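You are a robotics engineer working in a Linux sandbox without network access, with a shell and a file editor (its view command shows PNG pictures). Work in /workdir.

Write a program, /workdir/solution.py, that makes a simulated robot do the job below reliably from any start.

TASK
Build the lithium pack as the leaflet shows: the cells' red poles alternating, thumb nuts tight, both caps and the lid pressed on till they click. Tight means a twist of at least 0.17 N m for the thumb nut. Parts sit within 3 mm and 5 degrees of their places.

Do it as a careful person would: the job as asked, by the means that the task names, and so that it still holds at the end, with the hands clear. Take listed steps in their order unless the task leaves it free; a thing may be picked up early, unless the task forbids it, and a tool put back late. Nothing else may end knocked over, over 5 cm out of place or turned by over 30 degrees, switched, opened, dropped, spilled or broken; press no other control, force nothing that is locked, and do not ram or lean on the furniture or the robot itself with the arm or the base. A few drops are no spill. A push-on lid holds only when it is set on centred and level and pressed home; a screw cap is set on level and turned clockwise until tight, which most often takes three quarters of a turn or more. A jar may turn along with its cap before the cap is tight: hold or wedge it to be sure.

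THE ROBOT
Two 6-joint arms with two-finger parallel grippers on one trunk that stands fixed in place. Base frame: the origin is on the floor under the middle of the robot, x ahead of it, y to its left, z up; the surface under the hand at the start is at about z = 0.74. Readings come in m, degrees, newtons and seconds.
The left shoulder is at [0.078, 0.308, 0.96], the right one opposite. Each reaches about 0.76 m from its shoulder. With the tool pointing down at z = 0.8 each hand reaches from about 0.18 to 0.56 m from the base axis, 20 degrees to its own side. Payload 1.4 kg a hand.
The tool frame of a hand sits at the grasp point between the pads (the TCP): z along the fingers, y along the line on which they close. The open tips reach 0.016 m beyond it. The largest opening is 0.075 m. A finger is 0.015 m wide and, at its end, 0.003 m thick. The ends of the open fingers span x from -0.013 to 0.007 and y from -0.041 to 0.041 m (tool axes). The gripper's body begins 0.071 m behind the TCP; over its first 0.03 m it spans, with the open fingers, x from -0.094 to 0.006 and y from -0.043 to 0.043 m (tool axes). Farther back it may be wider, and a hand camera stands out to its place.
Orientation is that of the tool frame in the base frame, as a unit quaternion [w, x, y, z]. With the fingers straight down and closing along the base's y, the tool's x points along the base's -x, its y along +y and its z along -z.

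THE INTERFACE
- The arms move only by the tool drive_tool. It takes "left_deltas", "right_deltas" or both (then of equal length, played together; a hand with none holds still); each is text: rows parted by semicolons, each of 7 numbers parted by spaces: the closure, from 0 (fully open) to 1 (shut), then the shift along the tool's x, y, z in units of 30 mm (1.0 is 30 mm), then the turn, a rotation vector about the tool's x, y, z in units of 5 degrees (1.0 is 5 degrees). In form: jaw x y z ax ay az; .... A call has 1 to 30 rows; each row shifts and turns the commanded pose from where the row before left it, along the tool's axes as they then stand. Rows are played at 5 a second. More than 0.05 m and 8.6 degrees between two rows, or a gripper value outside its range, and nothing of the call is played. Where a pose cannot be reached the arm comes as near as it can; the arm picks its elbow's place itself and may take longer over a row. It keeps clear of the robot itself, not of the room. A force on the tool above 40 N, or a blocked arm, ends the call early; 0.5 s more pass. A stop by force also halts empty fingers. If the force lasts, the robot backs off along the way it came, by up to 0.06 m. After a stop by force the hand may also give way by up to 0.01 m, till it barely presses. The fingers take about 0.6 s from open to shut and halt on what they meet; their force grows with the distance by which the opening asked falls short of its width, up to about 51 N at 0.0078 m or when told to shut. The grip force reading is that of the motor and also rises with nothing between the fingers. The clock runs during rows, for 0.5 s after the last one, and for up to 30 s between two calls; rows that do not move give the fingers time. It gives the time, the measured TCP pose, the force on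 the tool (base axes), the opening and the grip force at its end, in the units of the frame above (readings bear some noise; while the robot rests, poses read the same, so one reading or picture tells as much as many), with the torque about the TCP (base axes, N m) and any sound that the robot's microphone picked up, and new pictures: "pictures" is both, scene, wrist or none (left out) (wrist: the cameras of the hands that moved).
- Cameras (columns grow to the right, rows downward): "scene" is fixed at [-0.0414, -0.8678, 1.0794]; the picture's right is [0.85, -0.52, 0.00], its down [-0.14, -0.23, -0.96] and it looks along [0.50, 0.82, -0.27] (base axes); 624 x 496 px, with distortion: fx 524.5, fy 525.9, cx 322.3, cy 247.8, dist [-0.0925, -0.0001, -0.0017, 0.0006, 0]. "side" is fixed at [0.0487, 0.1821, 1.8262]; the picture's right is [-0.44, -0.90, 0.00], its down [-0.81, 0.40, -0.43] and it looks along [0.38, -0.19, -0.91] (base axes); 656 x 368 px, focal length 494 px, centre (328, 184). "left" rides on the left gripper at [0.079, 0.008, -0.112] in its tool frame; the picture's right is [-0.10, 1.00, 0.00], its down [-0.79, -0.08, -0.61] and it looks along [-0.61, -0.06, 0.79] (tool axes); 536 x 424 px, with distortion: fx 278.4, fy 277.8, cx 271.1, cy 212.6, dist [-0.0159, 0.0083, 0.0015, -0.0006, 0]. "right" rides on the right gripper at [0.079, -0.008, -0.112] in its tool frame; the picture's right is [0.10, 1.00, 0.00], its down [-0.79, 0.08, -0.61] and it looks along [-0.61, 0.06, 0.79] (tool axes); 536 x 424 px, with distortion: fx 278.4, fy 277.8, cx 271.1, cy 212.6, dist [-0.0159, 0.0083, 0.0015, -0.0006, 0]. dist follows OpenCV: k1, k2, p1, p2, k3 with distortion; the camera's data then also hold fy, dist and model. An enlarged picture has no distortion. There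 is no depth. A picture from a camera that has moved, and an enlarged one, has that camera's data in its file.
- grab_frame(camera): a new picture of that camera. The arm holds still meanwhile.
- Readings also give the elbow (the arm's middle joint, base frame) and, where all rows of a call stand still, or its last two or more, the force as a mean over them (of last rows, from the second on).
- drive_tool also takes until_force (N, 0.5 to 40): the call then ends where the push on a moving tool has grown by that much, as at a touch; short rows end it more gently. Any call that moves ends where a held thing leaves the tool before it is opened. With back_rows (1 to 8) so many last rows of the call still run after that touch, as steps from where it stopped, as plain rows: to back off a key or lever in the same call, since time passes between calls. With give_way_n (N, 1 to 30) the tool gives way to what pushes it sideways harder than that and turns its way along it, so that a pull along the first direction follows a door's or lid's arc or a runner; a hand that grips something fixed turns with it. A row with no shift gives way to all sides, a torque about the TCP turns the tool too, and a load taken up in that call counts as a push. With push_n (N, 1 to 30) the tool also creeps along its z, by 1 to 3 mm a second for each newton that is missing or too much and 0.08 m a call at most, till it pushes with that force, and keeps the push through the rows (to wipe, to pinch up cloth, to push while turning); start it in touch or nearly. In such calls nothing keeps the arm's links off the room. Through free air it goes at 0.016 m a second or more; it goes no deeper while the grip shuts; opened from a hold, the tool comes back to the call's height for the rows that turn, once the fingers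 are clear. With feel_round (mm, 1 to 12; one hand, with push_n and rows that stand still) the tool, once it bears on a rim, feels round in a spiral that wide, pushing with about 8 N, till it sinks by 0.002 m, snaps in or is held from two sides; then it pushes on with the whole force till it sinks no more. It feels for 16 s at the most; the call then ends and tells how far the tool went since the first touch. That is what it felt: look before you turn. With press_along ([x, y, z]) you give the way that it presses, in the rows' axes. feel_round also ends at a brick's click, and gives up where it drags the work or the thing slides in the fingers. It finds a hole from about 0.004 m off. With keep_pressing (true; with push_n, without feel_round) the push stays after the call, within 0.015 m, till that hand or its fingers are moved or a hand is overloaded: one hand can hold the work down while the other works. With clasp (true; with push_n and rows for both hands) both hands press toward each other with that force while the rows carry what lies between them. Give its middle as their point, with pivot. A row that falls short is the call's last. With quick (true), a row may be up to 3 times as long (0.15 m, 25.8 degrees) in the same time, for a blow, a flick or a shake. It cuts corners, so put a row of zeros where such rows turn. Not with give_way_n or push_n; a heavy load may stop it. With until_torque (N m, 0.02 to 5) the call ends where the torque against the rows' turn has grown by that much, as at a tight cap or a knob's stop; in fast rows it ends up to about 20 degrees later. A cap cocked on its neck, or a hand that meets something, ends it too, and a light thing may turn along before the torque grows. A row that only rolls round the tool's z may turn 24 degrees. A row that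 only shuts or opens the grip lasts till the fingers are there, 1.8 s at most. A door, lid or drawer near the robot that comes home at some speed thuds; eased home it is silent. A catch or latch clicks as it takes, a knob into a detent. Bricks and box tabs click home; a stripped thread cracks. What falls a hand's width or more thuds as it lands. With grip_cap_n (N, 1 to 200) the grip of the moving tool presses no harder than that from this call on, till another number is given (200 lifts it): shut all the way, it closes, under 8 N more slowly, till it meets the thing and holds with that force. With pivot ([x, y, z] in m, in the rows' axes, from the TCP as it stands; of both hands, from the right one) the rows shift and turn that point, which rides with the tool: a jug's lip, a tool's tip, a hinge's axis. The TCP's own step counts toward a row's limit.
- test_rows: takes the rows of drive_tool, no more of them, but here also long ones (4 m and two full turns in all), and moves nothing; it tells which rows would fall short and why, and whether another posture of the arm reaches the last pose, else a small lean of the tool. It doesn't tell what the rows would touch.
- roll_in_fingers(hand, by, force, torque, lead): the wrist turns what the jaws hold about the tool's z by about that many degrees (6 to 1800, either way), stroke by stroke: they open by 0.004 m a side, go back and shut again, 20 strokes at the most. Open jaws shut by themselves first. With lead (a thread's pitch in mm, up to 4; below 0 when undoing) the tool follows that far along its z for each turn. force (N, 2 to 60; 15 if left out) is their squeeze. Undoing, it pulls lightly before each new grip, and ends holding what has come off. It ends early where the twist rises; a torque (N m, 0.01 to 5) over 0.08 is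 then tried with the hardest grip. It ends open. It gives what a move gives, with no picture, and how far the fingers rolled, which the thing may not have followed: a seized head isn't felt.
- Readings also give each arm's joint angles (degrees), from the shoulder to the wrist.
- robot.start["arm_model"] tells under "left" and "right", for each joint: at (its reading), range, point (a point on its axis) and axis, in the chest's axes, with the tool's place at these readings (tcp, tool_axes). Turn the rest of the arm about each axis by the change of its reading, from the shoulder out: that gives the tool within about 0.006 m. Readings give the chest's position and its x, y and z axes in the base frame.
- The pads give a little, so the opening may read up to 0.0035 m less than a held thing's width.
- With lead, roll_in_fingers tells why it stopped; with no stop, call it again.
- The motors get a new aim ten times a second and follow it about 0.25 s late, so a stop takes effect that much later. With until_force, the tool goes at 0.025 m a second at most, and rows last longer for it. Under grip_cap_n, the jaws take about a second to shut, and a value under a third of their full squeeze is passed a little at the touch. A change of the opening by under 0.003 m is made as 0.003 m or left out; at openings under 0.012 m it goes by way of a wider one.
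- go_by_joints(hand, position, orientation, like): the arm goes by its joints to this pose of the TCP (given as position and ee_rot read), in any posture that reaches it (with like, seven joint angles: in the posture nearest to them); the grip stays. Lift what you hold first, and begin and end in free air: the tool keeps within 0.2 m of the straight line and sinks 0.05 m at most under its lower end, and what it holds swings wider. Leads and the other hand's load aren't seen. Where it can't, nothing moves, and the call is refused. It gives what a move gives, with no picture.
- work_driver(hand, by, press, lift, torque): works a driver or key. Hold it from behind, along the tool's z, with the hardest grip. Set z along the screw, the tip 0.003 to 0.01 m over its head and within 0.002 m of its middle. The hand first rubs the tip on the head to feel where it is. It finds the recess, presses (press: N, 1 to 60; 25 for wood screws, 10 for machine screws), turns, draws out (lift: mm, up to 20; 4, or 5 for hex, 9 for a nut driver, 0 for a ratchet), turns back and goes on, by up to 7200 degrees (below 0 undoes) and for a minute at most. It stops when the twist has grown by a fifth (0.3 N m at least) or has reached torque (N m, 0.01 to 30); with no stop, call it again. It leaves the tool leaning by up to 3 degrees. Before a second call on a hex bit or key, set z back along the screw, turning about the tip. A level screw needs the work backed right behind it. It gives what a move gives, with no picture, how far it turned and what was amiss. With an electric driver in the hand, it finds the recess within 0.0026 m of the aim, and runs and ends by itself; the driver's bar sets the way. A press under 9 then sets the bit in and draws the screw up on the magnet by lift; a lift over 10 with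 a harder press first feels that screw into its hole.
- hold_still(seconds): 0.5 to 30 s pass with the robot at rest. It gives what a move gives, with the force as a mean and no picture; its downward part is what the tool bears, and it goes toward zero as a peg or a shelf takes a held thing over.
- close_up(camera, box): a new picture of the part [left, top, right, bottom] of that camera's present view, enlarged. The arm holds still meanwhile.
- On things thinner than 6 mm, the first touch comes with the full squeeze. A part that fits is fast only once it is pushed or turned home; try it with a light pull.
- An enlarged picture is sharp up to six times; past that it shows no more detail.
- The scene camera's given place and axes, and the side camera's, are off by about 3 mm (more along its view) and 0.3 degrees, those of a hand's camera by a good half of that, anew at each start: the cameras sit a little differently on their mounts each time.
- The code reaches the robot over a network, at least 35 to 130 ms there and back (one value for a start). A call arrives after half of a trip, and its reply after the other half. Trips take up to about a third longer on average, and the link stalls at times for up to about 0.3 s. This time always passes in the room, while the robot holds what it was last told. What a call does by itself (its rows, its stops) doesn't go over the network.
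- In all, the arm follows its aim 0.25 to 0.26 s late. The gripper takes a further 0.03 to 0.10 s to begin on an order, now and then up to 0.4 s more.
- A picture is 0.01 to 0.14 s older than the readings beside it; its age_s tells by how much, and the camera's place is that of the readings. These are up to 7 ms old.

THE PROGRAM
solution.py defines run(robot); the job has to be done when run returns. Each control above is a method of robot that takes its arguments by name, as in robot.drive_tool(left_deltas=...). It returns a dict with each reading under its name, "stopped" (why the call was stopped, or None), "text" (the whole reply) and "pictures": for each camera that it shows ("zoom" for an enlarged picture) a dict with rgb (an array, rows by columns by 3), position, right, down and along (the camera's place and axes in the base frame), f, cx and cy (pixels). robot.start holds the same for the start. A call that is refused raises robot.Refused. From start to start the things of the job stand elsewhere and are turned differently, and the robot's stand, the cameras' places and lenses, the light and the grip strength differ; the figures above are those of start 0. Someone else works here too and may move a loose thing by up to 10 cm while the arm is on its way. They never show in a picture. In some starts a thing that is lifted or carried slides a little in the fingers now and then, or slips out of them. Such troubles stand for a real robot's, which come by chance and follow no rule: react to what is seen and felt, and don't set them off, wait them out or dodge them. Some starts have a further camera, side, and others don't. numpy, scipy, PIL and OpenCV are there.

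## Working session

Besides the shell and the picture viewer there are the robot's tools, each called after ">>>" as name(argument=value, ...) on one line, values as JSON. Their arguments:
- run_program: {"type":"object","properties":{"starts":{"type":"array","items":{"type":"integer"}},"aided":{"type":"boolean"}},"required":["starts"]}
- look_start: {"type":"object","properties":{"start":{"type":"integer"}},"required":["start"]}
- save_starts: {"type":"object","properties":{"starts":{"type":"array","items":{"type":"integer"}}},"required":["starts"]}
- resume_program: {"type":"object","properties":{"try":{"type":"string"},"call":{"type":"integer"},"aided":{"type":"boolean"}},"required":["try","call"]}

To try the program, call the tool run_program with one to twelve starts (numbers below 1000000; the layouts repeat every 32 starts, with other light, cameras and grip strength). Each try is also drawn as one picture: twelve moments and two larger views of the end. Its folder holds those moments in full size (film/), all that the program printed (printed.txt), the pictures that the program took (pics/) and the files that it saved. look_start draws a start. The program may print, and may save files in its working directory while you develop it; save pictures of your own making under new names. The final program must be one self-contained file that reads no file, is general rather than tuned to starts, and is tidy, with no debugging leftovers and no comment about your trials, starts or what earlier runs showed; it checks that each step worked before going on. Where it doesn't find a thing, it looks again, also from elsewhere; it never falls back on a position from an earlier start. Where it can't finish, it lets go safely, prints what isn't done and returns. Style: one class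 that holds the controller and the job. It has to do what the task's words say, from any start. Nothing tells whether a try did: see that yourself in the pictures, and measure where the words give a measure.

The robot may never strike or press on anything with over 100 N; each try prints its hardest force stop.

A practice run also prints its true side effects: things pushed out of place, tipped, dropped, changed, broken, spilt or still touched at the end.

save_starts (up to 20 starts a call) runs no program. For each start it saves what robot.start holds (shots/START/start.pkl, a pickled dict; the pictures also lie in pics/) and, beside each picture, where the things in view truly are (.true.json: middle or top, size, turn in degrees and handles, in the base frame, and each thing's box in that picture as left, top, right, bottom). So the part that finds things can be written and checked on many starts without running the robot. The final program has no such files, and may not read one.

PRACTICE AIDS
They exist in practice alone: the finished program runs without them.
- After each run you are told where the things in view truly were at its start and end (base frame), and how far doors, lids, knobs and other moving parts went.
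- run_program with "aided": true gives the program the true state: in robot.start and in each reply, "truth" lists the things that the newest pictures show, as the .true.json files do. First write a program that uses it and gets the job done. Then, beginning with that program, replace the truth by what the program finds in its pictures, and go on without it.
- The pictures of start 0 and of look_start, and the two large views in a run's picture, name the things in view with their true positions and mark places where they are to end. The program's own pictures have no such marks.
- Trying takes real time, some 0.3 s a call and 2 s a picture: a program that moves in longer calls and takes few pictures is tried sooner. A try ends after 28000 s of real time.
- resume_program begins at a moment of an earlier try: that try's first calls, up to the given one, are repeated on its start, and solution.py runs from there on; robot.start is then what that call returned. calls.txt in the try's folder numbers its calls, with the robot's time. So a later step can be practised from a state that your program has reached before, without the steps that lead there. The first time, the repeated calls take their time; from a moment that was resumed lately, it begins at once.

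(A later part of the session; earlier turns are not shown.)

```bash
cd /workdir; cat src/10_head.py src/20_colour.py src/30_shapes.py src/35_job.py
```

```text
"""Builds the lithium pack of the leaflet, guided by the two hand cameras.

Every part has a solid model that is fitted to the edges in the pictures.  One Kalman
filter holds the parts' poses together with the arms' errors (joint offsets, sag, camera
mounts), so each picture tells both where the parts are and where the hand truly is.
The job is a list of transfers: choose a hand and a grasp, look, pick, line up, set down, check.
"""
from itertools import product
from operator import attrgetter
from types import SimpleNamespace as Record

import cv2
import numpy as np
from numpy.linalg import inv, norm, solve
from scipy.spatial.transform import Rotation

MM, DEG = 0.001, np.pi / 180
TABLE = 0.74
X, Y, Z = np.eye(3)


# ---------------------------------------------------------------- rigid motions

def rigid(shift=(0, 0, 0), turn=(0, 0, 0)):
    """4x4 poses from shifts and rotation vectors."""
    shift, turn = np.broadcast_arrays(np.asarray(shift, float), np.asarray(turn, float))
    pose = np.zeros(shift.shape[:-1] + (4, 4))
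    pose[..., :3, :3] = Rotation.from_rotvec(turn.reshape(-1, 3).copy()).as_matrix().reshape(shift.shape + (3,))
    pose[..., :3, 3], pose[..., 3, 3] = shift, 1
    return pose


def motion(step):
    return rigid(step[..., :3], step[..., 3:])


def twist(pose):
    """Shift and rotation vector of a pose; the inverse of motion()."""
    return np.r_[pose[:3, 3], Rotation.from_matrix(pose[:3, :3]).as_rotvec()]


def adjoint(pose):
    """Carries a small motion from a pose's own axes over to its parent's."""
    axes = pose[:3, :3]
    return np.block([[axes, np.cross(pose[:3, 3], axes.T).T], [0 * axes, axes]])


def apply(pose, points):
    return points @ np.swapaxes(pose[..., :3, :3], -1, -2) + pose[..., None, :3, 3]


def planar(x, y, z=0.0, yaw=0.0):
    return rigid(np.stack(np.broadcast_arrays(x, y, z), -1), np.multiply.outer(yaw, Z))


def heading(pose):
    return np.arctan2(pose[..., 1, 0], pose[..., 0, 0])


def raised(pose, height):
    return rigid(height * Z) @ pose


def blend(first, last, shares):
    """Poses on the straight way between two."""
    return first @ motion(np.multiply.outer(shares, twist(inv(first) @ last)))


def scatter(*sigmas):
    """A covariance from six standard deviations, in mm and degrees."""
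    return np.diag(np.square(np.array(sigmas) * np.repeat([MM, DEG], 3)))


def own_axes(pose, spread):
    """Turns a covariance from the room's axes to those of a pose."""
    axes = np.kron(np.eye(2), pose[:3, :3])
    return axes.T @ spread @ axes


# ---------------------------------------------------------------- the arm

DOWN = rigid(turn=np.pi * Y)
LINKS = [((0, 0, 0), Z), ((0.02, 0, 0), Y), ((0, 0, 0.264), Y), ((0.245, 0, 0.06), Y),
         ((0, 0, -0.074), X), ((0, 0, 0), Z)]
AXES = np.array([axis for _, axis in LINKS])
FLANGE = DOWN @ rigid((0.044, 0, 0.1663))
LIMITS = np.array([[-140, -80, -62, -178, -80, -118], [140, 118, 85, -2, 80, 118]]) * DEG
FARTHEST_AIMS = np.array([[-143, -83, -70, -178, -83, -117.7], [143, 118, 88, -2, 83, 117.7]]) * DEG
STIFFNESS = np.array([80, 75, 70, 15, 11, 11])


def chain(base, joints):
    """The frames of the six joints and, last, of the tool."""
    frames = [rigid(base)]
    for k, (shift, axis) in enumerate(LINKS):
        frames.append(frames[-1] @ rigid(shift, joints[..., k, None] * axis))
    return np.stack(frames[1:] + [frames[-1] @ FLANGE], -3)


def joints_for(base, pose):
    """Joint angles for a tool pose; they leave LIMITS where it is out of reach."""
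    wrist = pose @ inv(FLANGE)
    x, y, z = np.moveaxis(wrist[..., :3, 3] - base, -1, 0)
    swing = np.arctan2(y, x)
    ahead = np.cos(swing)[..., None] * wrist[..., 0, :3] + np.sin(swing)[..., None] * wrist[..., 1, :3]
    aside = np.cos(swing)[..., None] * wrist[..., 1, :3] - np.sin(swing)[..., None] * wrist[..., 0, :3]
    pitch = np.arctan2(ahead[..., 2], wrist[..., 2, 2])
    upper, fore, drop = norm(LINKS[2][0]), norm(LINKS[3][0]), norm(LINKS[4][0])
    out, up = np.hypot(x, y) - LINKS[1][0][0] + drop * np.sin(pitch), z + drop * np.cos(pitch)
    span = np.hypot(out, up)
    shoulder = np.arctan2(out, up) - np.arccos(np.clip((upper**2 + span**2 - fore**2) / (2 * upper * span), -1, 1))
    elbow = (np.arccos(np.clip((span**2 - upper**2 - fore**2) / (2 * upper * fore), -1, 1))
             - np.arctan2(LINKS[3][0][0], LINKS[3][0][2]))
    return np.stack([swing, shoulder, elbow, pitch - shoulder - elbow, -np.arcsin(np.clip(aside[..., 2], -1, 1)),
                     np.arctan2(aside[..., 0], aside[..., 1])], -1)


def leeway(joints):
    """How far the nearest joint is from its end."""
    return np.minimum(joints - LIMITS[0], LIMITS[1] - joints).min(-1)


def torques(frames, point, weight):
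    """What a weight at a point puts on each joint."""
    axes = (frames[..., :6, :3, :3] @ AXES[..., None])[..., 0]
    return -weight * np.cross(axes, point[..., None, :] - frames[..., :6, :3, 3])[..., 2]


def own_torques(frames):
    """What the arm's own weight puts on each joint."""
    at = frames[..., :3, 3]
    lumps = [((at[..., 1, :] + at[..., 2, :]) / 2, 8.8, 1), ((at[..., 2, :] + at[..., 3, :]) / 2, 6.9, 2),
             (at[..., 4, :] + 0.04 * frames[..., 4, :3, 0], 4.9, 3), (at[..., 5, :] - 0.065 * frames[..., 5, :3, 2], 8.8, 5)]
    return sum(torques(frames, point, weight) * (np.arange(6) <= last) for point, weight, last in lumps)


# ---------------------------------------------------------------- colours

# Paints as mixtures over (log red/green, log blue/green, log brightness), relative to the table: mean, spread.
COLOURS = {
    "table": [(0.00, 0.00, 0.00, 0.022, 0.03, 0.19), (0.04, -0.04, -0.32, 0.025, 0.035, 0.23)],
    "blue": [(-0.06, 0.21, -0.08, 0.04, 0.045, 0.2), (-0.18, 0.37, -0.17, 0.06, 0.06, 0.26), (-0.37, 0.53, -0.19, 0.08, 0.07, 0.26)],
    "red": [(0.35, 0.11, 0.08, 0.12, 0.035, 0.16), (0.85, 0.12, -0.05, 0.2, 0.05, 0.18), (0.70, 0.00, -0.53, 0.16, 0.05, 0.2)],
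    "dark": [(0.02, 0.01, -1.25, 0.03, 0.05, 0.26), (-0.02, 0.12, -0.86, 0.03, 0.045, 0.27), (-0.02, 0.13, -0.45, 0.03, 0.04, 0.2)],
    "yellow": [(0.17, -0.55, -0.29, 0.05, 0.08, 0.23), (0.15, -0.38, -0.35, 0.035, 0.07, 0.23), (0.03, -0.31, 0.05, 0.035, 0.08, 0.19)],
    "brown": [(0.36, -0.20, -0.28, 0.06, 0.035, 0.27), (0.47, -0.25, -0.54, 0.06, 0.04, 0.2), (0.20, -0.16, -0.25, 0.04, 0.045, 0.3)],
    "orange": [(0.62, -0.47, -0.19, 0.05, 0.06, 0.28), (0.53, -0.39, 0.04, 0.05, 0.07, 0.18)],
    "white": [(-0.04, 0.10, 0.25, 0.022, 0.03, 0.17), (0.00, 0.09, -0.12, 0.03, 0.03, 0.22)],
    "green": [(-0.18, 0.02, -0.61, 0.05, 0.06, 0.28), (-0.59, 0.02, -0.41, 0.14, 0.04, 0.2), (-0.44, -0.04, -0.81, 0.15, 0.04, 0.18)],
}
PAINTS = list(COLOURS)
LEVELS, DIMMEST, BRIGHTEST = 64, np.log(0.08), np.log(2.4)


def colour_table():
    """For each quantised colour, how well each paint explains it (0 to 1)."""
    level = DIMMEST + (np.arange(LEVELS, dtype=np.float32) + 0.5) / LEVELS * (BRIGHTEST - DIMMEST)
    red, green, blue = (axis.ravel() for axis in np.meshgrid(level, level, level, indexing="ij"))
    features = np.c_[red - green, blue - green, np.maximum(np.maximum(red, green), blue)].astype(np.float32)
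    odds = np.zeros((len(features), len(PAINTS)), np.float32)
    for k, paint in enumerate(PAINTS):
        for mean, spread in np.float32(COLOURS[paint]).reshape(-1, 2, 3):
            odds[:, k] += (1 + np.square((features - mean) / spread).sum(1) / 5) ** -4 / spread.prod()
    return (odds / (odds.max(1, keepdims=True) + 1)) ** 0.7


LIKENESS = colour_table()


def shades(rgb, table_colour):
    """Each pixel's row in LIKENESS."""
    level = np.log(np.arange(256)[:, None] / table_colour + np.exp(DIMMEST))
    level = np.clip((level - DIMMEST) / (BRIGHTEST - DIMMEST) * LEVELS, 0, LEVELS - 1).astype(np.int32)
    smooth = cv2.GaussianBlur(rgb, (0, 0), 0.7)
    return (level[smooth[..., 0], 0] * LEVELS + level[smooth[..., 1], 1]) * LEVELS + level[smooth[..., 2], 2]


# ---------------------------------------------------------------- shapes (mm; origin under the middle)

def prism(low, high, paint):
    """A convex solid between two polygons: corners, face planes, and edges with their two faces."""
    corners, n = np.vstack([low, high]) * MM, len(low)
    i, j = np.arange(n), np.roll(np.arange(n), -1)
    normals = np.vstack([np.cross(corners[j + n] - corners[i], corners[i + n] - corners[j]),
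                         np.cross(corners[i], corners[j]).sum(0), np.cross(corners[i + n], corners[j + n]).sum(0)])
    middles = np.vstack([(corners[i] + corners[j] + corners[i + n] + corners[j + n]) / 4, corners[0], corners[n]])
    normals *= (np.sign(((middles - corners.mean(0)) * normals).sum(1)) / norm(normals, axis=1))[:, None]
    edges = np.vstack([np.c_[i, j, i, 0 * i + n], np.c_[i + n, j + n, i, 0 * i + n + 1], np.c_[j, j + n, j, i]])
    facets = np.vstack([np.c_[i, j, j + n, i], np.c_[i, j + n, i + n, i], np.c_[0 * i, i, j, 0 * i + n],
                        np.c_[0 * i + n, i + n, j + n, 0 * i + n + 1]])
    return Record(corners=corners, normals=normals, offsets=(middles * normals).sum(1), edges=edges,
                  facets=facets, paint=PAINTS.index(paint))


def rectangle(x0, x1, y0, y1, z):
    return np.array([(x0, y0, z), (x1, y0, z), (x1, y1, z), (x0, y1, z)])


def block(dx, dy, z0, z1, paint, x=0, y=0, taper=0):
    return prism(*(rectangle(x - dx / 2 + t, x + dx / 2 - t, y - dy / 2 + t, y + dy / 2 - t, z)
                   for z, t in ((z0, 0), (z1, taper))), paint)


def drum(width, z0, z1, paint, x=0, y=0, taper=0, sides=24):
    angle = np.arange(sides) * 2 * np.pi / sides
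    return prism(*(np.c_[x + r * np.cos(angle), y + r * np.sin(angle), 0 * angle + z]
                   for z, r in ((z0, width / 2), (z1, width / 2 - taper))), paint)


def assemble(solids):
    """Joins solids into one shape, so that all its corners and edges are handled at once."""
    first = np.cumsum([0] + [len(s.corners) for s in solids])
    faces = np.cumsum([0] + [len(s.normals) for s in solids])
    return Record(solids=solids, first=first[:-1], corners=np.vstack([s.corners for s in solids]),
                  normals=np.vstack([s.normals for s in solids]), offsets=np.concatenate([s.offsets for s in solids]),
                  edges=np.vstack([s.edges + [c, c, f, f] for s, c, f in zip(solids, first, faces)]))


def skin(solids, count=90):
    """Points spread over the outer surface, as rows of place, normal, area and paint."""
    dice, rows = np.random.default_rng(0), []
    for paint in {s.paint for s in solids}:
        mine = [s for s in solids if s.paint == paint]
        facets = np.vstack([s.corners[s.facets[:, :3]] for s in mine])
        normals = np.vstack([s.normals[s.facets[:, 3]] for s in mine])
        areas = norm(np.cross(facets[:, 1] - facets[:, 0], facets[:, 2] - facets[:, 0]), axis=1) / 2
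        tries = 20 * count
        pick = dice.choice(len(areas), tries, p=areas / areas.sum())
        points = (dice.dirichlet(np.ones(3), tries)[..., None] * facets[pick]).sum(1)
        off = points + 0.6 * MM * normals[pick]
        outer = np.flatnonzero(~np.any([(off @ s.normals.T < s.offsets).all(1) for s in solids], 0))
        area = areas.sum() * len(outer) / tries
        kept = outer[:int(np.clip(area / 1e-4, count / 3, 3 * count)) if len(solids) > 3 else 2 * count]
        rows.append(np.c_[points[kept], normals[pick[kept]], np.full((len(kept), 2), [area / len(kept), paint])])
    return np.vstack(rows)


def case_solids():
    solids = [block(188, 90, 4, 5, "dark")]
    for side in (-1, 1):
        for dx, dy, x, y in ((195.2, 4, 0, side * 46.6), (4, 89.2, side * 95.6, 0)):
            solids += [block(dx, dy, 1.2, 67, "dark", x, y), block(dx, dy, 67, 68, "dark", x, y, taper=1)]
        solids += [block(203, 3.9, 54, 57.5, "dark", 0, side * 50.55), block(3.9, 97.2, 54, 57.5, "dark", side * 99.55)]
        for x in BAYS:
            solids += [block(37, 4.1, 3, 66.7, "dark", x, side * 42.55), block(37, 4.1, 66.7, 68, "dark", x, side * 42.55, 1.3)]
    for k, x in enumerate(BAYS):
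        solids += [block(30, 0.5, 17.7, 45.7, ("red", "dark")[k % 2], x, -48.85), block(16.6, 0.1, 29.7, 33.7, "white", x, -49.15)]
        solids += [block(4, 0.1, 23.4, 40, "white", x, -49.16)] * (k % 2 == 0)
    return solids


def cell_solids():
    solids = [block(36, 80, 1.5, 100, "blue"), block(32, 75.6, 100, 100.5, "white")]
    for side, paint in ((-1, "red"), (1, "dark")):
        solids += [block(29.6, 26.7, 100.5, 102.5, paint, 0, side * 24.5), drum(17, 102.5, 105, "white", 0, side * 25),
                   drum(6, 105, 115, "white", 0, side * 25, sides=12)]
    return solids


def cap_solids(paint):
    return [drum(22, 0.8, 18.5, paint), drum(22, 18.5, 21, paint, taper=1), drum(20, 21, 22, paint, taper=2.5)]


def gripper_solids(opening):
    """The fingers and the part of the body that the hand camera sees."""
    half, solids = opening / MM / 2, []
    for side in (-1, 1):
        cuts = [rectangle(back, front, side * (half + inner), side * (half + outer), z) for back, front, inner, outer, z in
                ((-7, 5.2, 0.4, 3.25, 15.65), (-30.7, 5.7, 1.15, 7.5, -11), (-73.7, 6, 4.9, 26.6, -58))]
        solids += [prism(cuts[0], cuts[1], "dark"), prism(cuts[1], cuts[2], "dark")]
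    return solids + [block(106, max(2 * half + 52, 96), -125, -57, "dark", -45)]


BAYS = (-75, -25, 25, 75)
SOLIDS = {
    "case": case_solids(),
    "cell": cell_solids(),
    "rack": [block(168, 100, 0.5, 8, "brown")] + [block(6, 96, 8, 20, "brown", x + dx) for x in (-55, 0, 55) for dx in (-10, 10)],
    "lid": [block(79.4, 14.4, 87.3, 111, "green")] + [block(189.5, 0.3, 3.1, 19.1, "green", 0, y) for y in (-52.8, 52.8)],
    "spacer": [block(12, 88, 0, 62, "yellow")] + [block(8, 5.7, 62, 62.05, "dark", 0, y) for y in range(-36, 37, 9)],
    "bar": [block(72.4, 20.3, 0.5, 2, "brown"), block(17, 20.5, 2, 12.5, "orange"), block(17, 20.5, 12.5, 14, "orange", taper=1.5)]
    + [drum(7, 2, 2.05, "table", x, sides=16) for x in (-25, 25)],
    "nut": [drum(15, 1, 13, "yellow"), drum(21.5, 13, 24, "yellow")],
    "red cap": cap_solids("red"),
    "black cap": cap_solids("dark"),
    "body": [block(330, 900, 785, 836, "dark")],
}
# How a kind is first spotted: its telling paint, the place of that patch and the patch's radius.
SIGNS = {"case": ("dark", (0, 0, 40), 50), "cell": ("red", (0, -24.5, 102.5), 14), "rack": ("yellow", (0, 0, 50), 50),
         "lid": ("green", (0, 0, 100), 22), "spacer": ("yellow", (0, 0, 35), 30), "bar": ("orange", (0, 0, 10), 10),
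         "nut": ("yellow", (0, 0, 16), 11), "red cap": ("red", (0, 0, 12), 11), "black cap": ("dark", (0, 0, 12), 11)}
# What stands in the way of a hand: boxes of length, width, foot, top, x and y.
BOXES = {
    "case": [(203, 12, 0, 68, 0, y) for y in (-46.5, 46.5)] + [(8, 105, 0, 68, x, 0) for x in (-97.5, 97.5)],
    "cell": [(36, 80, 0, 104, 0, 0)] + [(6, 6, 104, 115, 0, y) for y in (-25, 25)],
    "rack": [(168, 100, 0, 20, 0, 0)],
    "lid": [(205, 107, 0, 87, 0, 0), (80, 14, 87, 111, 0, 0)],
    "spacer": [(12, 88, 0, 62, 0, 0)],
    "bar": [(72, 20, 0, 2, 0, 0), (17, 20, 2, 14, 0, 0)],
    "nut": [(20, 20, 0, 24, 0, 0)],
    "red cap": [(20, 20, 0, 22, 0, 0)],
    "black cap": [(20, 20, 0, 22, 0, 0)],
    "pack": [(203, 105, 0, 68, 0, 0), (186, 80, 68, 135, 0, 0)],
    "body": [(340, 920, 530, 856, 0, 0), (120, 120, 700, 1700, 0, 0)] + [(120, 120, 800, 1400, 60, y) for y in (-300, 300)],
}
# How high a fallen part lies on other things.
DECKS = {"rack": 10, "cell": 105, "lid": 87}
ROUND = ("nut", "red cap", "black cap")
SMALL = ROUND + ("bar",)
TOPPLING = SMALL + ("spacer",)


def hand_balls(opening):
    """The hand as balls in the tool frame, like the camera's SIGHT: rows of centre and radius."""
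    half, balls = opening / MM / 2, []
    for z, back, thick in ((14, -7, 3.5), (8, -12, 4), (0, -19, 5), (-10, -28, 7), (-22, -39, 12), (-36, -52, 17), (-52, -68, 24)):
        for x in np.linspace(6 - thick / 2, back + thick / 2, 3 if z > -5 else 4):
            balls += [(x, side * (half + thick / 2), z, thick / 2) for side in (-1, 1)]
    wide = max(half + 12, 32)
    balls += [(x, y, -80, 16) for x in (-80, -55, -30, -8) for y in np.linspace(-wide, wide, 4)]
    balls += [(-44, 0, z, 36) for z in (-115, -150, -185)] + [(x, 0, -125, 8) for x in (10, 30, 50, 70)] + [(90, 0, -122, 20)]
    return np.array(balls) * MM


SIGHT = np.linspace((0.079, 0, -0.112, 0.004), (0.012, 0, -0.002, 0.004), 12)


def box_points(boxes):
    """A held thing as points along the edges of its boxes."""
    points = []
    for dx, dy, z0, z1, x, y in boxes:
        steps = [np.linspace(a, b, int((b - a) / 25) + 2) for a, b in ((x - dx / 2, x + dx / 2), (y - dy / 2, y + dy / 2), (z0, z1))]
        points += [p for p in product(*steps) if sum(v in (s[0], s[-1]) for v, s in zip(p, steps)) >= 2]
    return np.array(points) * MM


BOUNDS = {kind: np.percentile(box_points(boxes), (0, 100), 0) for kind, boxes in BOXES.items()}


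def footprint(kind, poses):
    """The middle and the half edges of the box round a kind, seen from above."""
    low, high = BOUNDS[kind]
    return apply(poses, (low + high)[None] / 2)[..., 0, :2], poses[..., :2, :3] * (high - low) / 2


def apart(kind, poses, other_kind, other_pose):
    """The gap between two footprints; about zero where they overlap."""
    (middle, edges), (other_middle, other_edges) = footprint(kind, poses), footprint(other_kind, other_pose)
    ways = np.concatenate(np.broadcast_arrays(poses[..., :2, :3], other_pose[:2, :3]), -1)
    edges = np.concatenate(np.broadcast_arrays(edges, other_edges), -1)
    return (abs((middle - other_middle)[..., None, :] @ ways)[..., 0, :] - abs(np.swapaxes(edges, -1, -2) @ ways).sum(-2)).max(-1)
# ---------------------------------------------------------------- the pack, and how its parts are gripped

STOCK = {"case": 1, "rack": 1, "cell": 4, "lid": 1, "spacer": 3, "bar": 3, "nut": 6, "red cap": 1, "black cap": 1}
FLOOR = 5
STUDS = np.array([[0, -25, 105], [0, 25, 105]]) * MM
# The leaflet's steps: kind, and x, y, z (mm) and yaw in the case.  The marks are on its -y wall, with + at the -x end.
LEAFLET = ([("spacer", x, 0, FLOOR, 0) for x in (-50, 0, 50)]
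           + [("cell", x, 0, FLOOR, yaw) for x, yaw in ((-75, 0), (25, 0), (-25, 180), (75, 180))]
           + [("bar", x, y, FLOOR + 105, 0) for x, y in ((-50, 25), (0, -25), (50, 25))]
           + [("nut", x, y, FLOOR + 107, 0) for x, y in ((-75, 25), (-25, 25), (-25, -25), (25, -25), (25, 25), (75, 25))]
           + [("red cap", -75, -25, FLOOR + 105, 0), ("black cap", 75, -25, FLOOR + 105, 0), ("lid", 0, 0, 57.5, 0)])


def toppled(kind, turn):
    """The pose of a kind that has turned over and lies on the origin."""
    corners = apply(rigid(turn=turn * DEG), assemble(SOLIDS[kind]).corners)
    low, high = corners.min(0), corners.max(0)
    return rigid(-np.r_[(low + high)[:2] / 2, low[2]], turn * DEG)


def resting(sides, tip, bite, tilts, rest=np.eye(4)):
    """One way for a kind to rest, with grasps on its sides (yaw, width, cost, x, y) at the fingertips' height and bite."""
    grasps = []
    for (yaw, width, cost, x, y), tilt in product(sides, np.array(tilts) * DEG):
        height = tip + bite / 2 * np.cos(tilt) + max(5 * np.sin(tilt), -7 * np.sin(tilt))
        pose = inv(rest) @ planar(x * MM, y * MM, height * MM, yaw * DEG) @ rigid(turn=-tilt * Y) @ DOWN @ rigid((bite / 2 - 16) * MM * Z)
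        grasps.append((pose, width * MM, cost))
    return Record(rest=rest, grasps=grasps, bite=bite * MM, middle=rigid((tip + bite / 2) * MM * Z))


def grip(turns, upright, *fallen, gap=5, entry=0, rise=0, weight=0.0, skews=((0, 0),)):
    """How a kind is handled.  A grasp that suits two of its rests turns it from one to the other.

    It looks the same in so many turns.  The fingers open by gap on each side.  Its seat takes it from entry
    above, and it clears the pack at rise.  Where it is hard to reach, the closing fingers may skew and lean it."""
    poses, widths, costs = map(np.array, zip(*(grasp for way in (upright, *fallen) for grasp in way.grasps)))
    return Record(poses=poses, widths=widths, costs=costs, rests=np.array([way.rest for way in (upright, *fallen)]),
                  turns=planar(0, 0, 0, np.arange(turns) * 2 * np.pi / turns), bite=upright.bite, gap=gap * MM,
                  entry=entry * MM, rise=max(entry + 10, rise) * MM, weight=weight,
                  skews=[upright.middle @ rigid(turn=skew * DEG * Z) @ rigid(turn=lean * DEG * Y) @ inv(upright.middle) for skew, lean in skews])


def opening_for(kind, width, skew=np.eye(4)):
    """How far the fingers open for a grasp."""
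    return min(WIDEST, width + 2 * GRIPS[kind].gap + abs(twist(skew)[3:]) @ [0, 0.034, 0.063])


def round_grip(kind, width, tip, bite, middle, entry):
    sides = [(0, width, 0, 0, 0)]
    return grip(24, resting(sides, tip, bite, ROLLING),
                resting([(yaw, width, 0, middle, 0) for yaw in (0, 180)], (width - bite) / 2, bite, (0, 25), toppled(kind, 90 * Y)),
                resting(sides, bite - 6.5, bite, (-40, 45), toppled(kind, 180 * Y)), entry=entry)


WIDEST, LIFT, RELAY = 0.075, 0.012, 5
TILTS = (-20, 0, 10, 20, 30, 40, 50)
ROLLING = TILTS + (-45, -40, 45)
GRIPS = {
    "case": grip(2, resting([(yaw, 8, 0, 97.5, 0) for yaw in (90, -90)] + [(yaw, 12, 1, x, 46.5) for yaw in (0, 180) for x in (-25, 25)],
                            48, 20, (0, 15, 30)), gap=8),
    "spacer": grip(2, resting([(90, 12, 0, 0, 0)], 42, 20, ROLLING),
                   resting([(yaw, 62, 0, 0, 0) for yaw in (90, -90)], 2, 9, (-45, -40, 0, 25, 45, 50), toppled("spacer", 90 * Y)),
                   resting([], 68, 20, (), toppled("spacer", 90 * X)), gap=7, entry=64),
    "cell": grip(1, resting([(yaw, 36, abs(y) / 5, 0, y) for yaw in (90, -90) for y in (0, -22, 22)], 73, 27, TILTS),
                 gap=4, entry=64, rise=120, weight=5.7, skews=list(product((0, 20, -20), (0, 10, -10, 20, -20)))),
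    "bar": grip(2, resting([(90, 17, 0, 0, 0), (0, 20.5, 2.5, 0, 0)], 3.5, 10, ROLLING),
                resting([(yaw, 13.5, 0, 0, 0) for yaw in (0, 180)], 5, 12, (0, 20, 40), toppled("bar", 90 * X)),
                entry=10, skews=[(skew, 0) for skew in (0, 20, -20)]),
    "nut": round_grip("nut", 21.5, 15, 9, 6, entry=8),
    "red cap": round_grip("red cap", 22, 8, 14, -1, entry=10),
    "black cap": round_grip("black cap", 22, 8, 14, -1, entry=10),
    "lid": grip(2, resting([(0, 14.4, 0, 0, 0)], 90, 21, TILTS[1:] + (60,)), gap=7, entry=11, rise=85, weight=1.5,
                skews=[(skew, 0) for skew in (0, 20, -20, 35, -35, 50, -50)]),
}
CLICKING, TIGHT, HOVER = ("red cap", "black cap", "lid"), 0.22, 0.006
ROUND_ABOUT = [radius * MM * np.array([np.cos(2.4 * k), np.sin(2.4 * k), 0])
               for k, radius in enumerate((0, 0, 1.2, 1.2, 1.2, 2, 2, 2, 2.6, 2.6))]
ON_NUT = raised(GRIPS["nut"].poses[TILTS.index(0)], 1.5 * MM)
```

```bash
cd /workdir; cat src/40_picture.py; sed -n 1,250p src/60_class.py
```

```text
# ---------------------------------------------------------------- pictures

def project(lens, points):
    return points[..., :2] / np.maximum(points[..., 2:], 1e-3) * lens[:2] + lens[2:]


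def pick(image, pixels):
    """An image's values at the nearest pixels, and which of them lie inside it."""
    column, row = np.moveaxis(np.rint(np.clip(pixels, -9, 9999)).astype(np.int32), -1, 0)
    height, width = image.shape[:2]
    inside = (column >= 0) & (column < width) & (row >= 0) & (row < height)
    return image[np.clip(row, 0, height - 1), np.clip(column, 0, width - 1)], inside


def render(lens, window, items, scale=1):
    """Casts rays at (shape, pose) items: owner, paint and inverse depth of each pixel of a window."""
    lens, (low, high) = lens * scale, np.ceil(np.multiply(window, scale)).astype(int)
    size = tuple(high - low)[::-1]
    scene = Record(low=low, scale=scale, owner=np.full(size, -1, np.int8), paint=np.zeros(size, np.int8), near=np.zeros(size, np.float32))
    columns, rows = (((np.arange(low[k], high[k]) - lens[2 + k]) / lens[k]).astype(np.float32) for k in (0, 1))
    for number, (shape, pose) in enumerate(items):
        pixels = np.clip(project(lens, apply(pose, shape.corners)) - low, -1, 9999)
        starts = np.maximum(np.minimum.reduceat(pixels, shape.first).astype(int), 0)
        ends = np.minimum(np.maximum.reduceat(pixels, shape.first).astype(int) + 1, high - low)
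        for k in np.flatnonzero((ends > starts).all(1)):
            solid, (x0, y0), (x1, y1) = shape.solids[k], starts[k], ends[k]
            normals = solid.normals @ pose[:3, :3].T
            offsets = solid.offsets + normals @ pose[:3, 3] + 1e-9
            slopes = (normals / offsets[:, None]).astype(np.float32)[..., None, None]
            near = slopes[:, 0] * columns[x0:x1] + (slopes[:, 1] * rows[y0:y1, None] + slopes[:, 2])
            enter, leave = near[offsets < 0].min(0, initial=1e3), near[offsets > 0].max(0, initial=0)
            box = np.s_[y0:y1, x0:x1]
            hit = (enter >= leave) & (enter > scene.near[box])
            scene.near[box][hit], scene.owner[box][hit], scene.paint[box][hit] = enter[hit], number, solid.paint
    return scene


def outline(view, shape, pose, scene, blocked, reach):
    """Points on a shape's visible edges, with their normals in the picture and the paints on both sides.

    The shape is the scene's first item.  A point is sharp where the paint changes across it."""
    facing = shape.normals @ inv(pose)[:3, 3] > shape.offsets
    left, right = facing[shape.edges[:, 2]], facing[shape.edges[:, 3]]
    crease = (shape.normals[shape.edges[:, 2]] * shape.normals[shape.edges[:, 3]]).sum(1) < 0.85
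    edges = shape.edges[(left != right) | (left & crease)]
    pixels = project(view.lens, apply(pose, shape.corners))
    along = pixels[edges[:, 1]] - pixels[edges[:, 0]]
    length = norm(along, axis=1) + 1e-9
    counts = np.clip(np.rint(length / 5), 1, 100).astype(int) * (length > 1)
    which = np.repeat(np.arange(len(edges)), counts)
    share = ((np.arange(len(which)) - np.repeat(np.cumsum(counts) - counts, counts) + 0.5) / counts[which])[:, None]
    points = shape.corners[edges[which, 0]] * (1 - share) + shape.corners[edges[which, 1]] * share
    normals = along[which, ::-1] * [-1, 1] / length[which, None]
    seen = apply(pose, points)
    pixels = project(view.lens, seen)[:, None]
    across = (pixels + SIDES[:, None] * max(1, reach / 8) * normals[:, None]) * scene.scale - scene.low
    beside = pixels * scene.scale - scene.low + [[-1.1], [1.1]] * normals[:, None]
    paints, inside = pick(scene.paint, across)
    sharp = np.ptp(pick(scene.paint, beside)[0], axis=1) > 0
    keep = (inside.all(1) & (pick(scene.owner, beside)[0] == 0).any(1) & (sharp | (np.ptp(paints[:, 2:6], axis=1) == 0))
            & (pick(scene.near, beside)[0].min(1) * (seen[:, 2] * (1 - 1.5 / scene.scale / view.lens[0]) - 0.4 * MM) < 1)
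            & ~pick(blocked, pixels + [[-reach - 1], [0], [reach + 1]] * normals[:, None])[0].any(1))
    return Record(points=points[keep], normals=normals[keep], paints=paints[keep], sharp=sharp[keep])


SIDES = np.array([-4.3, -3.3, -2.3, -1.3, 1.3, 2.3, 3.3, 4.3])
NEARNESS = np.array([0.15, 0.25, 0.3, 0.3])


def find_edges(view, marks, pose, reach):
    """Where the picture's edge lies along each normal (pixels), and whether one was found.

    The paints choose the edge, and the steepest change of colour near it gives its exact place."""
    pixels, normals = project(view.lens, apply(pose, marks.points))[:, None], marks.normals[:, None]
    step = max(1, reach / 8)
    half = int(np.ceil(reach / step))
    profile = pick(view.shades, pixels + np.arange(-half - 4, half + 5)[:, None] * step * normals)[0]
    profile = profile[:, np.arange(2 * half + 1)[:, None] + np.rint(SIDES).astype(int) + 4]
    likeness = LIKENESS[profile, marks.paints[:, None]]
    inner = np.maximum(marks.paints[:, 3], marks.paints[:, 4])[:, None, None]
    likeness = np.where(marks.paints[:, None] == 0, (likeness + 1 - LIKENESS[profile, inner]) / 2, likeness)
    merit = (likeness[..., :4] @ NEARNESS) * (likeness[..., 4:] @ NEARNESS[::-1]) * (1 - np.linspace(-0.5, 0.5, 2 * half + 1)**2)
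    chosen = marks.sharp & (merit.max(1) > 0.25)
    found, shift = chosen | (reach < 4), chosen * (merit.argmax(1) - half) * step
    fine = np.arange(-4, 4.1, 0.5)
    line = pixels + (shift[:, None] + fine * step)[..., None] * normals
    colours = sum(cv2.remap(view.rgb, (line + side * normals[..., ::-1] * [1, -1]).astype(np.float32), None,
                            cv2.INTER_LINEAR, borderMode=cv2.BORDER_REPLICATE) for side in (-1.5, -0.5, 0.5, 1.5)) / 4
    slope, fine = norm(colours[:, 2:] - colours[:, :-2], axis=2), fine[1:-1]
    row, peak = np.arange(len(slope)), (slope * np.exp(-fine**2 / 12))[:, 1:-1].argmax(1) + 1
    for _ in range(2):
        peak = np.clip(peak + np.sign(slope[row, peak + 1] - slope[row, peak - 1]).astype(int)
                       * (slope[row, peak] < np.maximum(slope[row, peak + 1], slope[row, peak - 1])), 1, len(fine) - 2)
    before, top, after = slope[row, peak - 1], slope[row, peak], slope[row, peak + 1]
    found &= (top >= before) & (top >= after) & (top > np.where(marks.sharp, 9, 4))
    shift = shift + step * (fine[peak] + 0.25 * (before - after) / np.minimum(before - 2 * top + after, -1e-6))
    return shift + (pixels * normals).sum((1, 2)), found


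def agreement(view, points, poses, blocked):
    """How many pixels a thing explains at each pose, less those it contradicts, and how many it covers."""
    seen = apply(poses, points[:, :3])
    eyes = -(poses[..., None, :3, 3] @ poses[..., :3, :3])[..., 0, :]
    facing = np.maximum(eyes @ points[:, 3:6].T - (points[:, :3] * points[:, 3:6]).sum(1), 0)
    shade, inside = pick(np.where(blocked, -1, view.shades), project(view.lens, seen))
    area = facing * points[:, 6] * view.lens[0]**2 / np.maximum(seen[..., 2], 0.03)**3
    covered = area * (inside & (shade >= 0))
    return (covered * (LIKENESS[shade, points[:, 7].astype(int)] - 0.4)).sum(-1), covered.sum(-1), area.sum(-1)


def best_step(merit, spread, count=500):
    """The small motion of most merit, by ever narrower random sampling within a covariance."""
    dice = np.random.default_rng(0)
    values, vectors = np.linalg.eigh(spread)
    basis, best = vectors * np.sqrt(np.maximum(values, 0)), np.zeros((1, 6))
    for width in (1, 0.35, 0.15, 0.07, 0.03):
        tries = np.vstack([best, best[dice.integers(len(best), size=count)] + width * dice.normal(size=(count, 6))])
        scores = merit(tries @ basis.T)
        best, count = tries[np.argsort(-scores + 0.004 * abs(scores) * np.square(tries).sum(1))[:12]], 160
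    return basis @ best[0]


# ---------------------------------------------------------------- the controller and the job

ON_TABLE = scatter(0, 0, 0.25, 0.1, 0.1, 0)
OFFSETS, PLAY, SAG, STAND, MOUNT = (slice(k, k + 6) for k in range(0, 30, 6))
ARM_ERRORS = np.r_[np.array([0.3, 0.5, 0.35, 4, 1.3, 3.2, 0.06, 0.08, 0.05, 0.08, 0.08, 0.1, 0, 0.02, 0.05, 0.08, 0.17, 0]) * DEG,
                   np.sqrt(np.diag(scatter(20, 6, 4, 0.17, 0.55, 0.28))), np.sqrt(np.diag(scatter(1.3, 1.3, 2.2, 0.2, 0.2, 0.2)))]
USUAL_SAG, USUAL_STAND = np.array([[0, 0.08, 0.07, 0.7, 1.06, 0], [0, 0, 0, 0, -0.88, 0]]) * DEG
BACKLASH = np.array([0.12, 0, 0, 0, 0.05, 0.02]) * DEG
# Viewpoints of the left hand (x, y, z, yaw, outward tilt); the right hand's are mirrored.
VIEWPOINTS = [(0.25, 0.10, 1.00, -10, -8), (0.33, 0.11, 1.00, -20, 14), (0.34, 0.27, 0.98, -100, 0), (0.38, 0.38, 1.00, 10, 16),
              (0.33, 0.27, 0.98, 80, 0), (0.25, 0.42, 1.00, 25, -8)]
PARKED = (0.20, 0.50, 1.00, 50, 0)
by_cost = attrgetter("cost")


class PackBuilder:
    def __init__(self, robot):
        self.robot = robot
        self.shapes = {kind: assemble(solids) for kind, solids in SOLIDS.items()}
        self.skins = {kind: skin(solids) for kind, solids in SOLIDS.items()}
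        self.hands = [self.new_hand(name, number) for number, name in enumerate(("left", "right"))]
        kinds = [kind for kind, count in STOCK.items() for _ in range(count)]
        self.things = [Record(name=f"{kind} {k}", kind=kind, parent=None, pose=np.eye(4), known=False, lost=False, misses=0,
                              columns=slice(60 + 6 * k, 66 + 6 * k)) for k, kind in enumerate(kinds)]
        self.case, self.rack = self.things[:2]
        self.body = Record(name="body", kind="body", parent=None, pose=np.eye(4))
        self.covariance = np.zeros((60 + 6 * len(kinds),) * 2)
        self.seats = [Record(name=f"{kind} at ({x}, {y})", kind=kind, pose=planar(x * MM, y * MM, z * MM, yaw * DEG),
                             part=None, fast=False, done=False) for kind, x, y, z, yaw in LEAFLET]
        self.table, self.clicked, self.tried, self.dice = None, False, [], np.random.default_rng(0)
        self.doubt_arms()

    def new_hand(self, name, number):
        start = self.robot.start
        points = np.array(start["arm_model"][name]["point"]) + start["chest position"]
        hand = Record(name=name, side=1 - 2 * number, base=np.r_[points[0, :2], points[1, 2]], parent=None, held=None,
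                      columns=slice(30 * number, 30 * number + 30), errors=np.zeros(30), lash=np.zeros(6), trim=np.zeros(6), weight=0.0,
                      aim=self.reading(start, name), opening=start[name + "_opening"], jaw=0.0, white=None,
                      posture=start[name + "_joint angles"], adrift=False)
        hand.mount = inv(hand.aim) @ self.picture_pose(start["pictures"][name])
        hand.joints = hand.wanted = joints_for(hand.base, hand.aim)
        return hand

    @staticmethod
    def reading(reply, name):
        return rigid(reply[name + "_position"], Rotation.from_quat(np.roll(reply[name + "_ee_rot"], -1)).as_rotvec())

    @staticmethod
    def picture_pose(picture):
        axes = np.c_[picture["right"], picture["down"], picture["along"]]
        return rigid(picture["position"], Rotation.from_matrix(axes).as_rotvec())

    def of_kind(self, kind):
        return [thing for thing in self.things if thing.kind == kind]

    # ------------------------------------------------------------ the filter

    def doubt_arms(self):
        """Starts the arms' errors afresh: large in each joint, but small at the tool in a usual pose."""
        self.covariance[:] = 0
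        for hand in self.hands:
            hand.errors[:] = 0
            hand.errors[SAG], hand.errors[STAND] = USUAL_SAG, USUAL_STAND
            self.covariance[hand.columns, hand.columns] = np.diag(ARM_ERRORS**2)
            now, hand.joints = hand.joints, joints_for(hand.base, rigid(hand.base + [0.32, 0, -0.1]) @ DOWN)
            self.refresh(hand)
            rows = (adjoint(inv(hand.pose)) @ hand.jacobian)[:3]
            shared = self.covariance @ rows.T
            self.covariance -= shared @ solve(rows @ shared + np.eye(3) * (2 * MM)**2, shared.T)
            self.joints_now(hand, now)

    def loads(self, hand, joints):
        """The torques on the joints from the arm itself, and from what the hand bears."""
        frames = chain(hand.base, joints)
        middle = apply(hand.held.pose, np.array([[0, 0, 0.05]])) if hand.held else np.zeros((1, 3))
        return own_torques(frames), torques(frames, apply(frames[..., 6, :, :], middle)[..., 0, :], hand.weight)

    def bend(self, hand, joints):
        """By how much the true joint angles exceed their readings."""
        return hand.errors[OFFSETS] + hand.errors[PLAY] + hand.lash + hand.errors[SAG] * sum(self.loads(hand, joints))

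    @staticmethod
    def stand(hand):
        return rigid(hand.base) @ motion(hand.errors[STAND]) @ rigid(-hand.base)

    def refresh(self, hand):
        """Works out the true tool and camera poses, and how they depend on the arm's errors."""
        frames = self.stand(hand) @ chain(hand.base, hand.joints + self.bend(hand, hand.joints))
        hand.pose, hand.camera = frames[6], frames[6] @ hand.mount @ motion(hand.errors[MOUNT])
        axes = (frames[:6, :3, :3] @ AXES[..., None])[..., 0]
        screws = np.c_[np.cross(frames[:6, :3, 3], axes), axes].T
        hand.jacobian = np.zeros((6, len(self.covariance)))
        hand.jacobian[:, hand.columns][:, :24] = np.c_[screws, screws, screws * sum(self.loads(hand, hand.joints)),
                                                       adjoint(rigid(hand.base))]

    def joints_now(self, hand, joints):
        """Takes in new joint readings; the play in the joints is the less known the more they moved."""
        moved = abs(joints - hand.joints)
        kept = np.exp(-moved.sum() / 0.6 - moved / (1.0 * DEG))
        columns = np.arange(len(self.covariance))[hand.columns][PLAY]
        hand.errors[PLAY] *= kept
        self.covariance[columns] *= kept[:, None]
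        self.covariance[:, columns] *= kept
        self.covariance[columns, columns] += (1 - kept**2) * ARM_ERRORS[PLAY]**2
        hand.lash = np.clip(hand.lash + hand.joints - joints, -BACKLASH, BACKLASH)
        hand.joints = joints
        self.refresh(hand)

    def world(self, thing):
        return self.world(thing.parent) @ thing.pose if thing.parent else thing.pose

    def jacobian(self, thing):
        """How a thing's place in the world depends on the filter's state."""
        if hasattr(thing, "jacobian"):
            return thing.jacobian
        rows = self.jacobian(thing.parent).copy() if thing.parent else np.zeros((6, len(self.covariance)))
        if thing.columns:
            rows[:, thing.columns] = adjoint(self.world(thing))
        return rows

    def attach(self, thing, parent, pose, spread):
        """Gives a thing a new parent (the table, a hand, the rack or the case) and pose on it."""
        thing.parent, thing.pose, thing.known, thing.misses = parent, pose, True, 0
        self.covariance[thing.columns] = self.covariance[:, thing.columns] = 0
        self.loosen(thing, spread)

    def hand_over(self, thing, parent, ideal, kept, spread, frame=np.eye(4)):
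        """Passes a thing to a new parent.  Seen at a frame on it, only the kept parts of its offset from an ideal pose remain."""
        place = self.world(thing) @ frame
        offset = twist(inv((self.world(parent) if parent else np.eye(4)) @ ideal @ frame) @ place) * kept
        change = np.eye(len(self.covariance))
        change[thing.columns] = (adjoint(frame) @ np.diag(kept) @ adjoint(inv(place))
                                 @ (self.jacobian(thing) - (self.jacobian(parent) if parent else 0)))
        self.covariance = change @ self.covariance @ change.T
        thing.parent, thing.pose = parent, ideal @ frame @ motion(offset) @ inv(frame)
        self.loosen(thing, adjoint(frame) @ spread @ adjoint(frame).T)

    def loosen(self, thing, spread):
        free = np.r_[np.ones(5), thing.kind not in ROUND]
        self.covariance[thing.columns, thing.columns] += spread * np.outer(free, free)

    def foresee(self, hand, thing):
        """A thing's pose in the camera, with its dependence on the state."""
        rows = self.jacobian(thing) - hand.jacobian
        rows[:, hand.columns][:, MOUNT] -= adjoint(hand.camera)
        return inv(hand.camera) @ self.world(thing), adjoint(inv(self.world(thing))) @ rows

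    def correct(self, rows, fit):
        """Updates the whole state by one thing's fit."""
        shared = self.covariance @ rows.T
        gain = shared @ inv(np.eye(6) + fit.information @ rows @ shared)
        change = gain @ fit.pull
        self.covariance -= gain @ fit.information @ shared.T
        self.covariance = (self.covariance + self.covariance.T) / 2
        for thing in self.things:
            thing.pose = thing.pose @ motion(change[thing.columns])
        for hand in self.hands:
            hand.errors += change[hand.columns]
            self.refresh(hand)

    # ------------------------------------------------------------ seeing

    def take_picture(self, hand, box=None):
        if box is None:
            picture = self.robot.grab_frame(camera=hand.name)["pictures"][hand.name]
        else:
            picture = self.robot.close_up(camera=hand.name, box=[int(v) for v in box])["pictures"]["zoom"]
        return self.develop(hand, picture)

    def develop(self, hand, picture):
        rgb, lens = picture["rgb"], np.array([picture["f"], picture.get("fy", picture["f"]), picture["cx"] - 0.5, picture["cy"] - 0.5])
        if "dist" in picture:
            matrix = np.array([[lens[0], 0, lens[2]], [0, lens[1], lens[3]], [0, 0, 1]])
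            rgb = cv2.undistort(rgb, matrix, np.array(picture["dist"], float))
        return Record(hand=hand, lens=lens, rgb=rgb.astype(np.float32), raw=rgb, opening=hand.opening, seen=[],
                      whole=(np.zeros(2, int), np.array(rgb.shape[1::-1])),
                      joints=joints_for(hand.base, self.picture_pose(picture) @ inv(hand.mount)))

    def prepare(self, view):
        """Sorts a picture's colours and masks out the gripper."""
        hand = view.hand
        self.joints_now(hand, view.joints)
        view.shades = shades(view.raw, hand.white)
        view.gripper = assemble(gripper_solids(view.opening))
        items = [(view.gripper, inv(hand.camera) @ hand.pose)] + self.items(view, [hand.held] if hand.held else [])
        view.blocked = self.widen(render(view.lens, view.whole, items).owner == 0, 3 + view.lens[0] / 280)

    @staticmethod
    def widen(mask, pixels):
        return cv2.dilate(mask.astype(np.uint8), np.ones((2 * int(pixels) + 1,) * 2, np.uint8)) > 0

    def items(self, view, things):
        return [(self.shapes[thing.kind], inv(view.hand.camera) @ self.world(thing)) for thing in things]

    def others(self, thing=None):
        """The known things but for this one and what rides on it."""
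        return [t for t in self.things if t.known and t is not thing and (thing is None or t.parent is not thing)]

    def riders(self, thing):
        return [t for t in self.things if t.parent is thing]

    def surface(self, thing, company):
        """The skin of a thing together with that of others, in its axes."""
        parts = [self.skins[thing.kind]]
        for other in company:
            points, pose = self.skins[other.kind], inv(self.world(thing)) @ self.world(other)
            parts.append(np.c_[apply(pose, points[:, :3]), points[:, 3:6] @ pose[:3, :3].T, points[:, 6:]])
        return np.vstack(parts)

    def marks(self, view, thing, pose, reach):
        """The outline of a thing at a pose, as far as nothing hides it."""
        if thing.kind == "fingers":
            shape, around, blocked = view.gripper, [], np.zeros_like(view.blocked)
            blocked[int(view.lens[3]) + 25:] = True
        else:
            shape, blocked = self.shapes[thing.kind], view.blocked
            around = [(self.shapes[t.kind], pose @ t.pose) for t in self.riders(thing)] + self.items(view, self.others(thing) + [self.body])
        pixels = project(view.lens, apply(pose, shape.corners))
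        low, high = np.clip([pixels.min(0) - 7 - reach, pixels.max(0) + 8 + reach], 1, view.whole[1] - 1).astype(int)
        if (high - low).min() < 12:
            return None
        scene = render(view.lens, (low, high), [(shape, pose)] + around, 2 if view.lens[0] < 500 else 1)
        marks = outline(view, shape, pose, scene, blocked, reach)
        marks.pose = pose
        return marks if marks.sharp.sum() >= 6 else None

    def align(self, view, thing, guess, spread, step, reach):
        """Fits a thing's edges to the picture, starting a small motion away from its guessed pose."""
        marks, size = None, np.diag([1, 1, 1] + [0.7 * norm(np.ptp(self.shapes.get(thing.kind, view.gripper).corners, axis=0))] * 3)
        for reach in [r for r in (16, 10, 6) if r < 1.3 * reach] + [4, 3]:
            pose = guess @ motion(step)
            if marks is None or norm(size @ twist(inv(marks.pose) @ pose)) * view.lens[0] > 2.5 * pose[2, 3] or reach == 4 < marks.reach / 2:
                marks = self.marks(view, thing, pose, reach)
                if marks is None:
                    return None
                marks.reach = reach
            target, found = find_edges(view, marks, pose, reach)
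            for _ in range(3):
                pose = guess @ motion(step)
                seen = apply(pose, marks.points)
                error = target - (project(view.lens, seen) * marks.normals).sum(1)
                slope = marks.normals * view.lens[:2] / seen[:, 2:]
                slope = np.c_[slope, -(slope * seen[:, :2]).sum(1) / seen[:, 2]] @ pose[:3, :3]
                slope = np.c_[slope, np.cross(marks.points, slope)]
                weight = found / (1 + (error * 5 / reach)**2) / (reach / 6)**2 * min(1, 16 / max(found.sum(), 1))
                information = slope.T @ (slope * weight[:, None])
                pull = information @ step + slope.T @ (weight * error)
                step = spread @ solve(np.eye(6) + information @ spread, pull)
        blur = inv(np.eye(6) + information @ scatter(0.1, 0.1, 0.15, 0.15, 0.15, 0.1))
        close = found & (abs(error) < 0.9 + 0.2 * MM * view.lens[0] / seen[:, 2])
```

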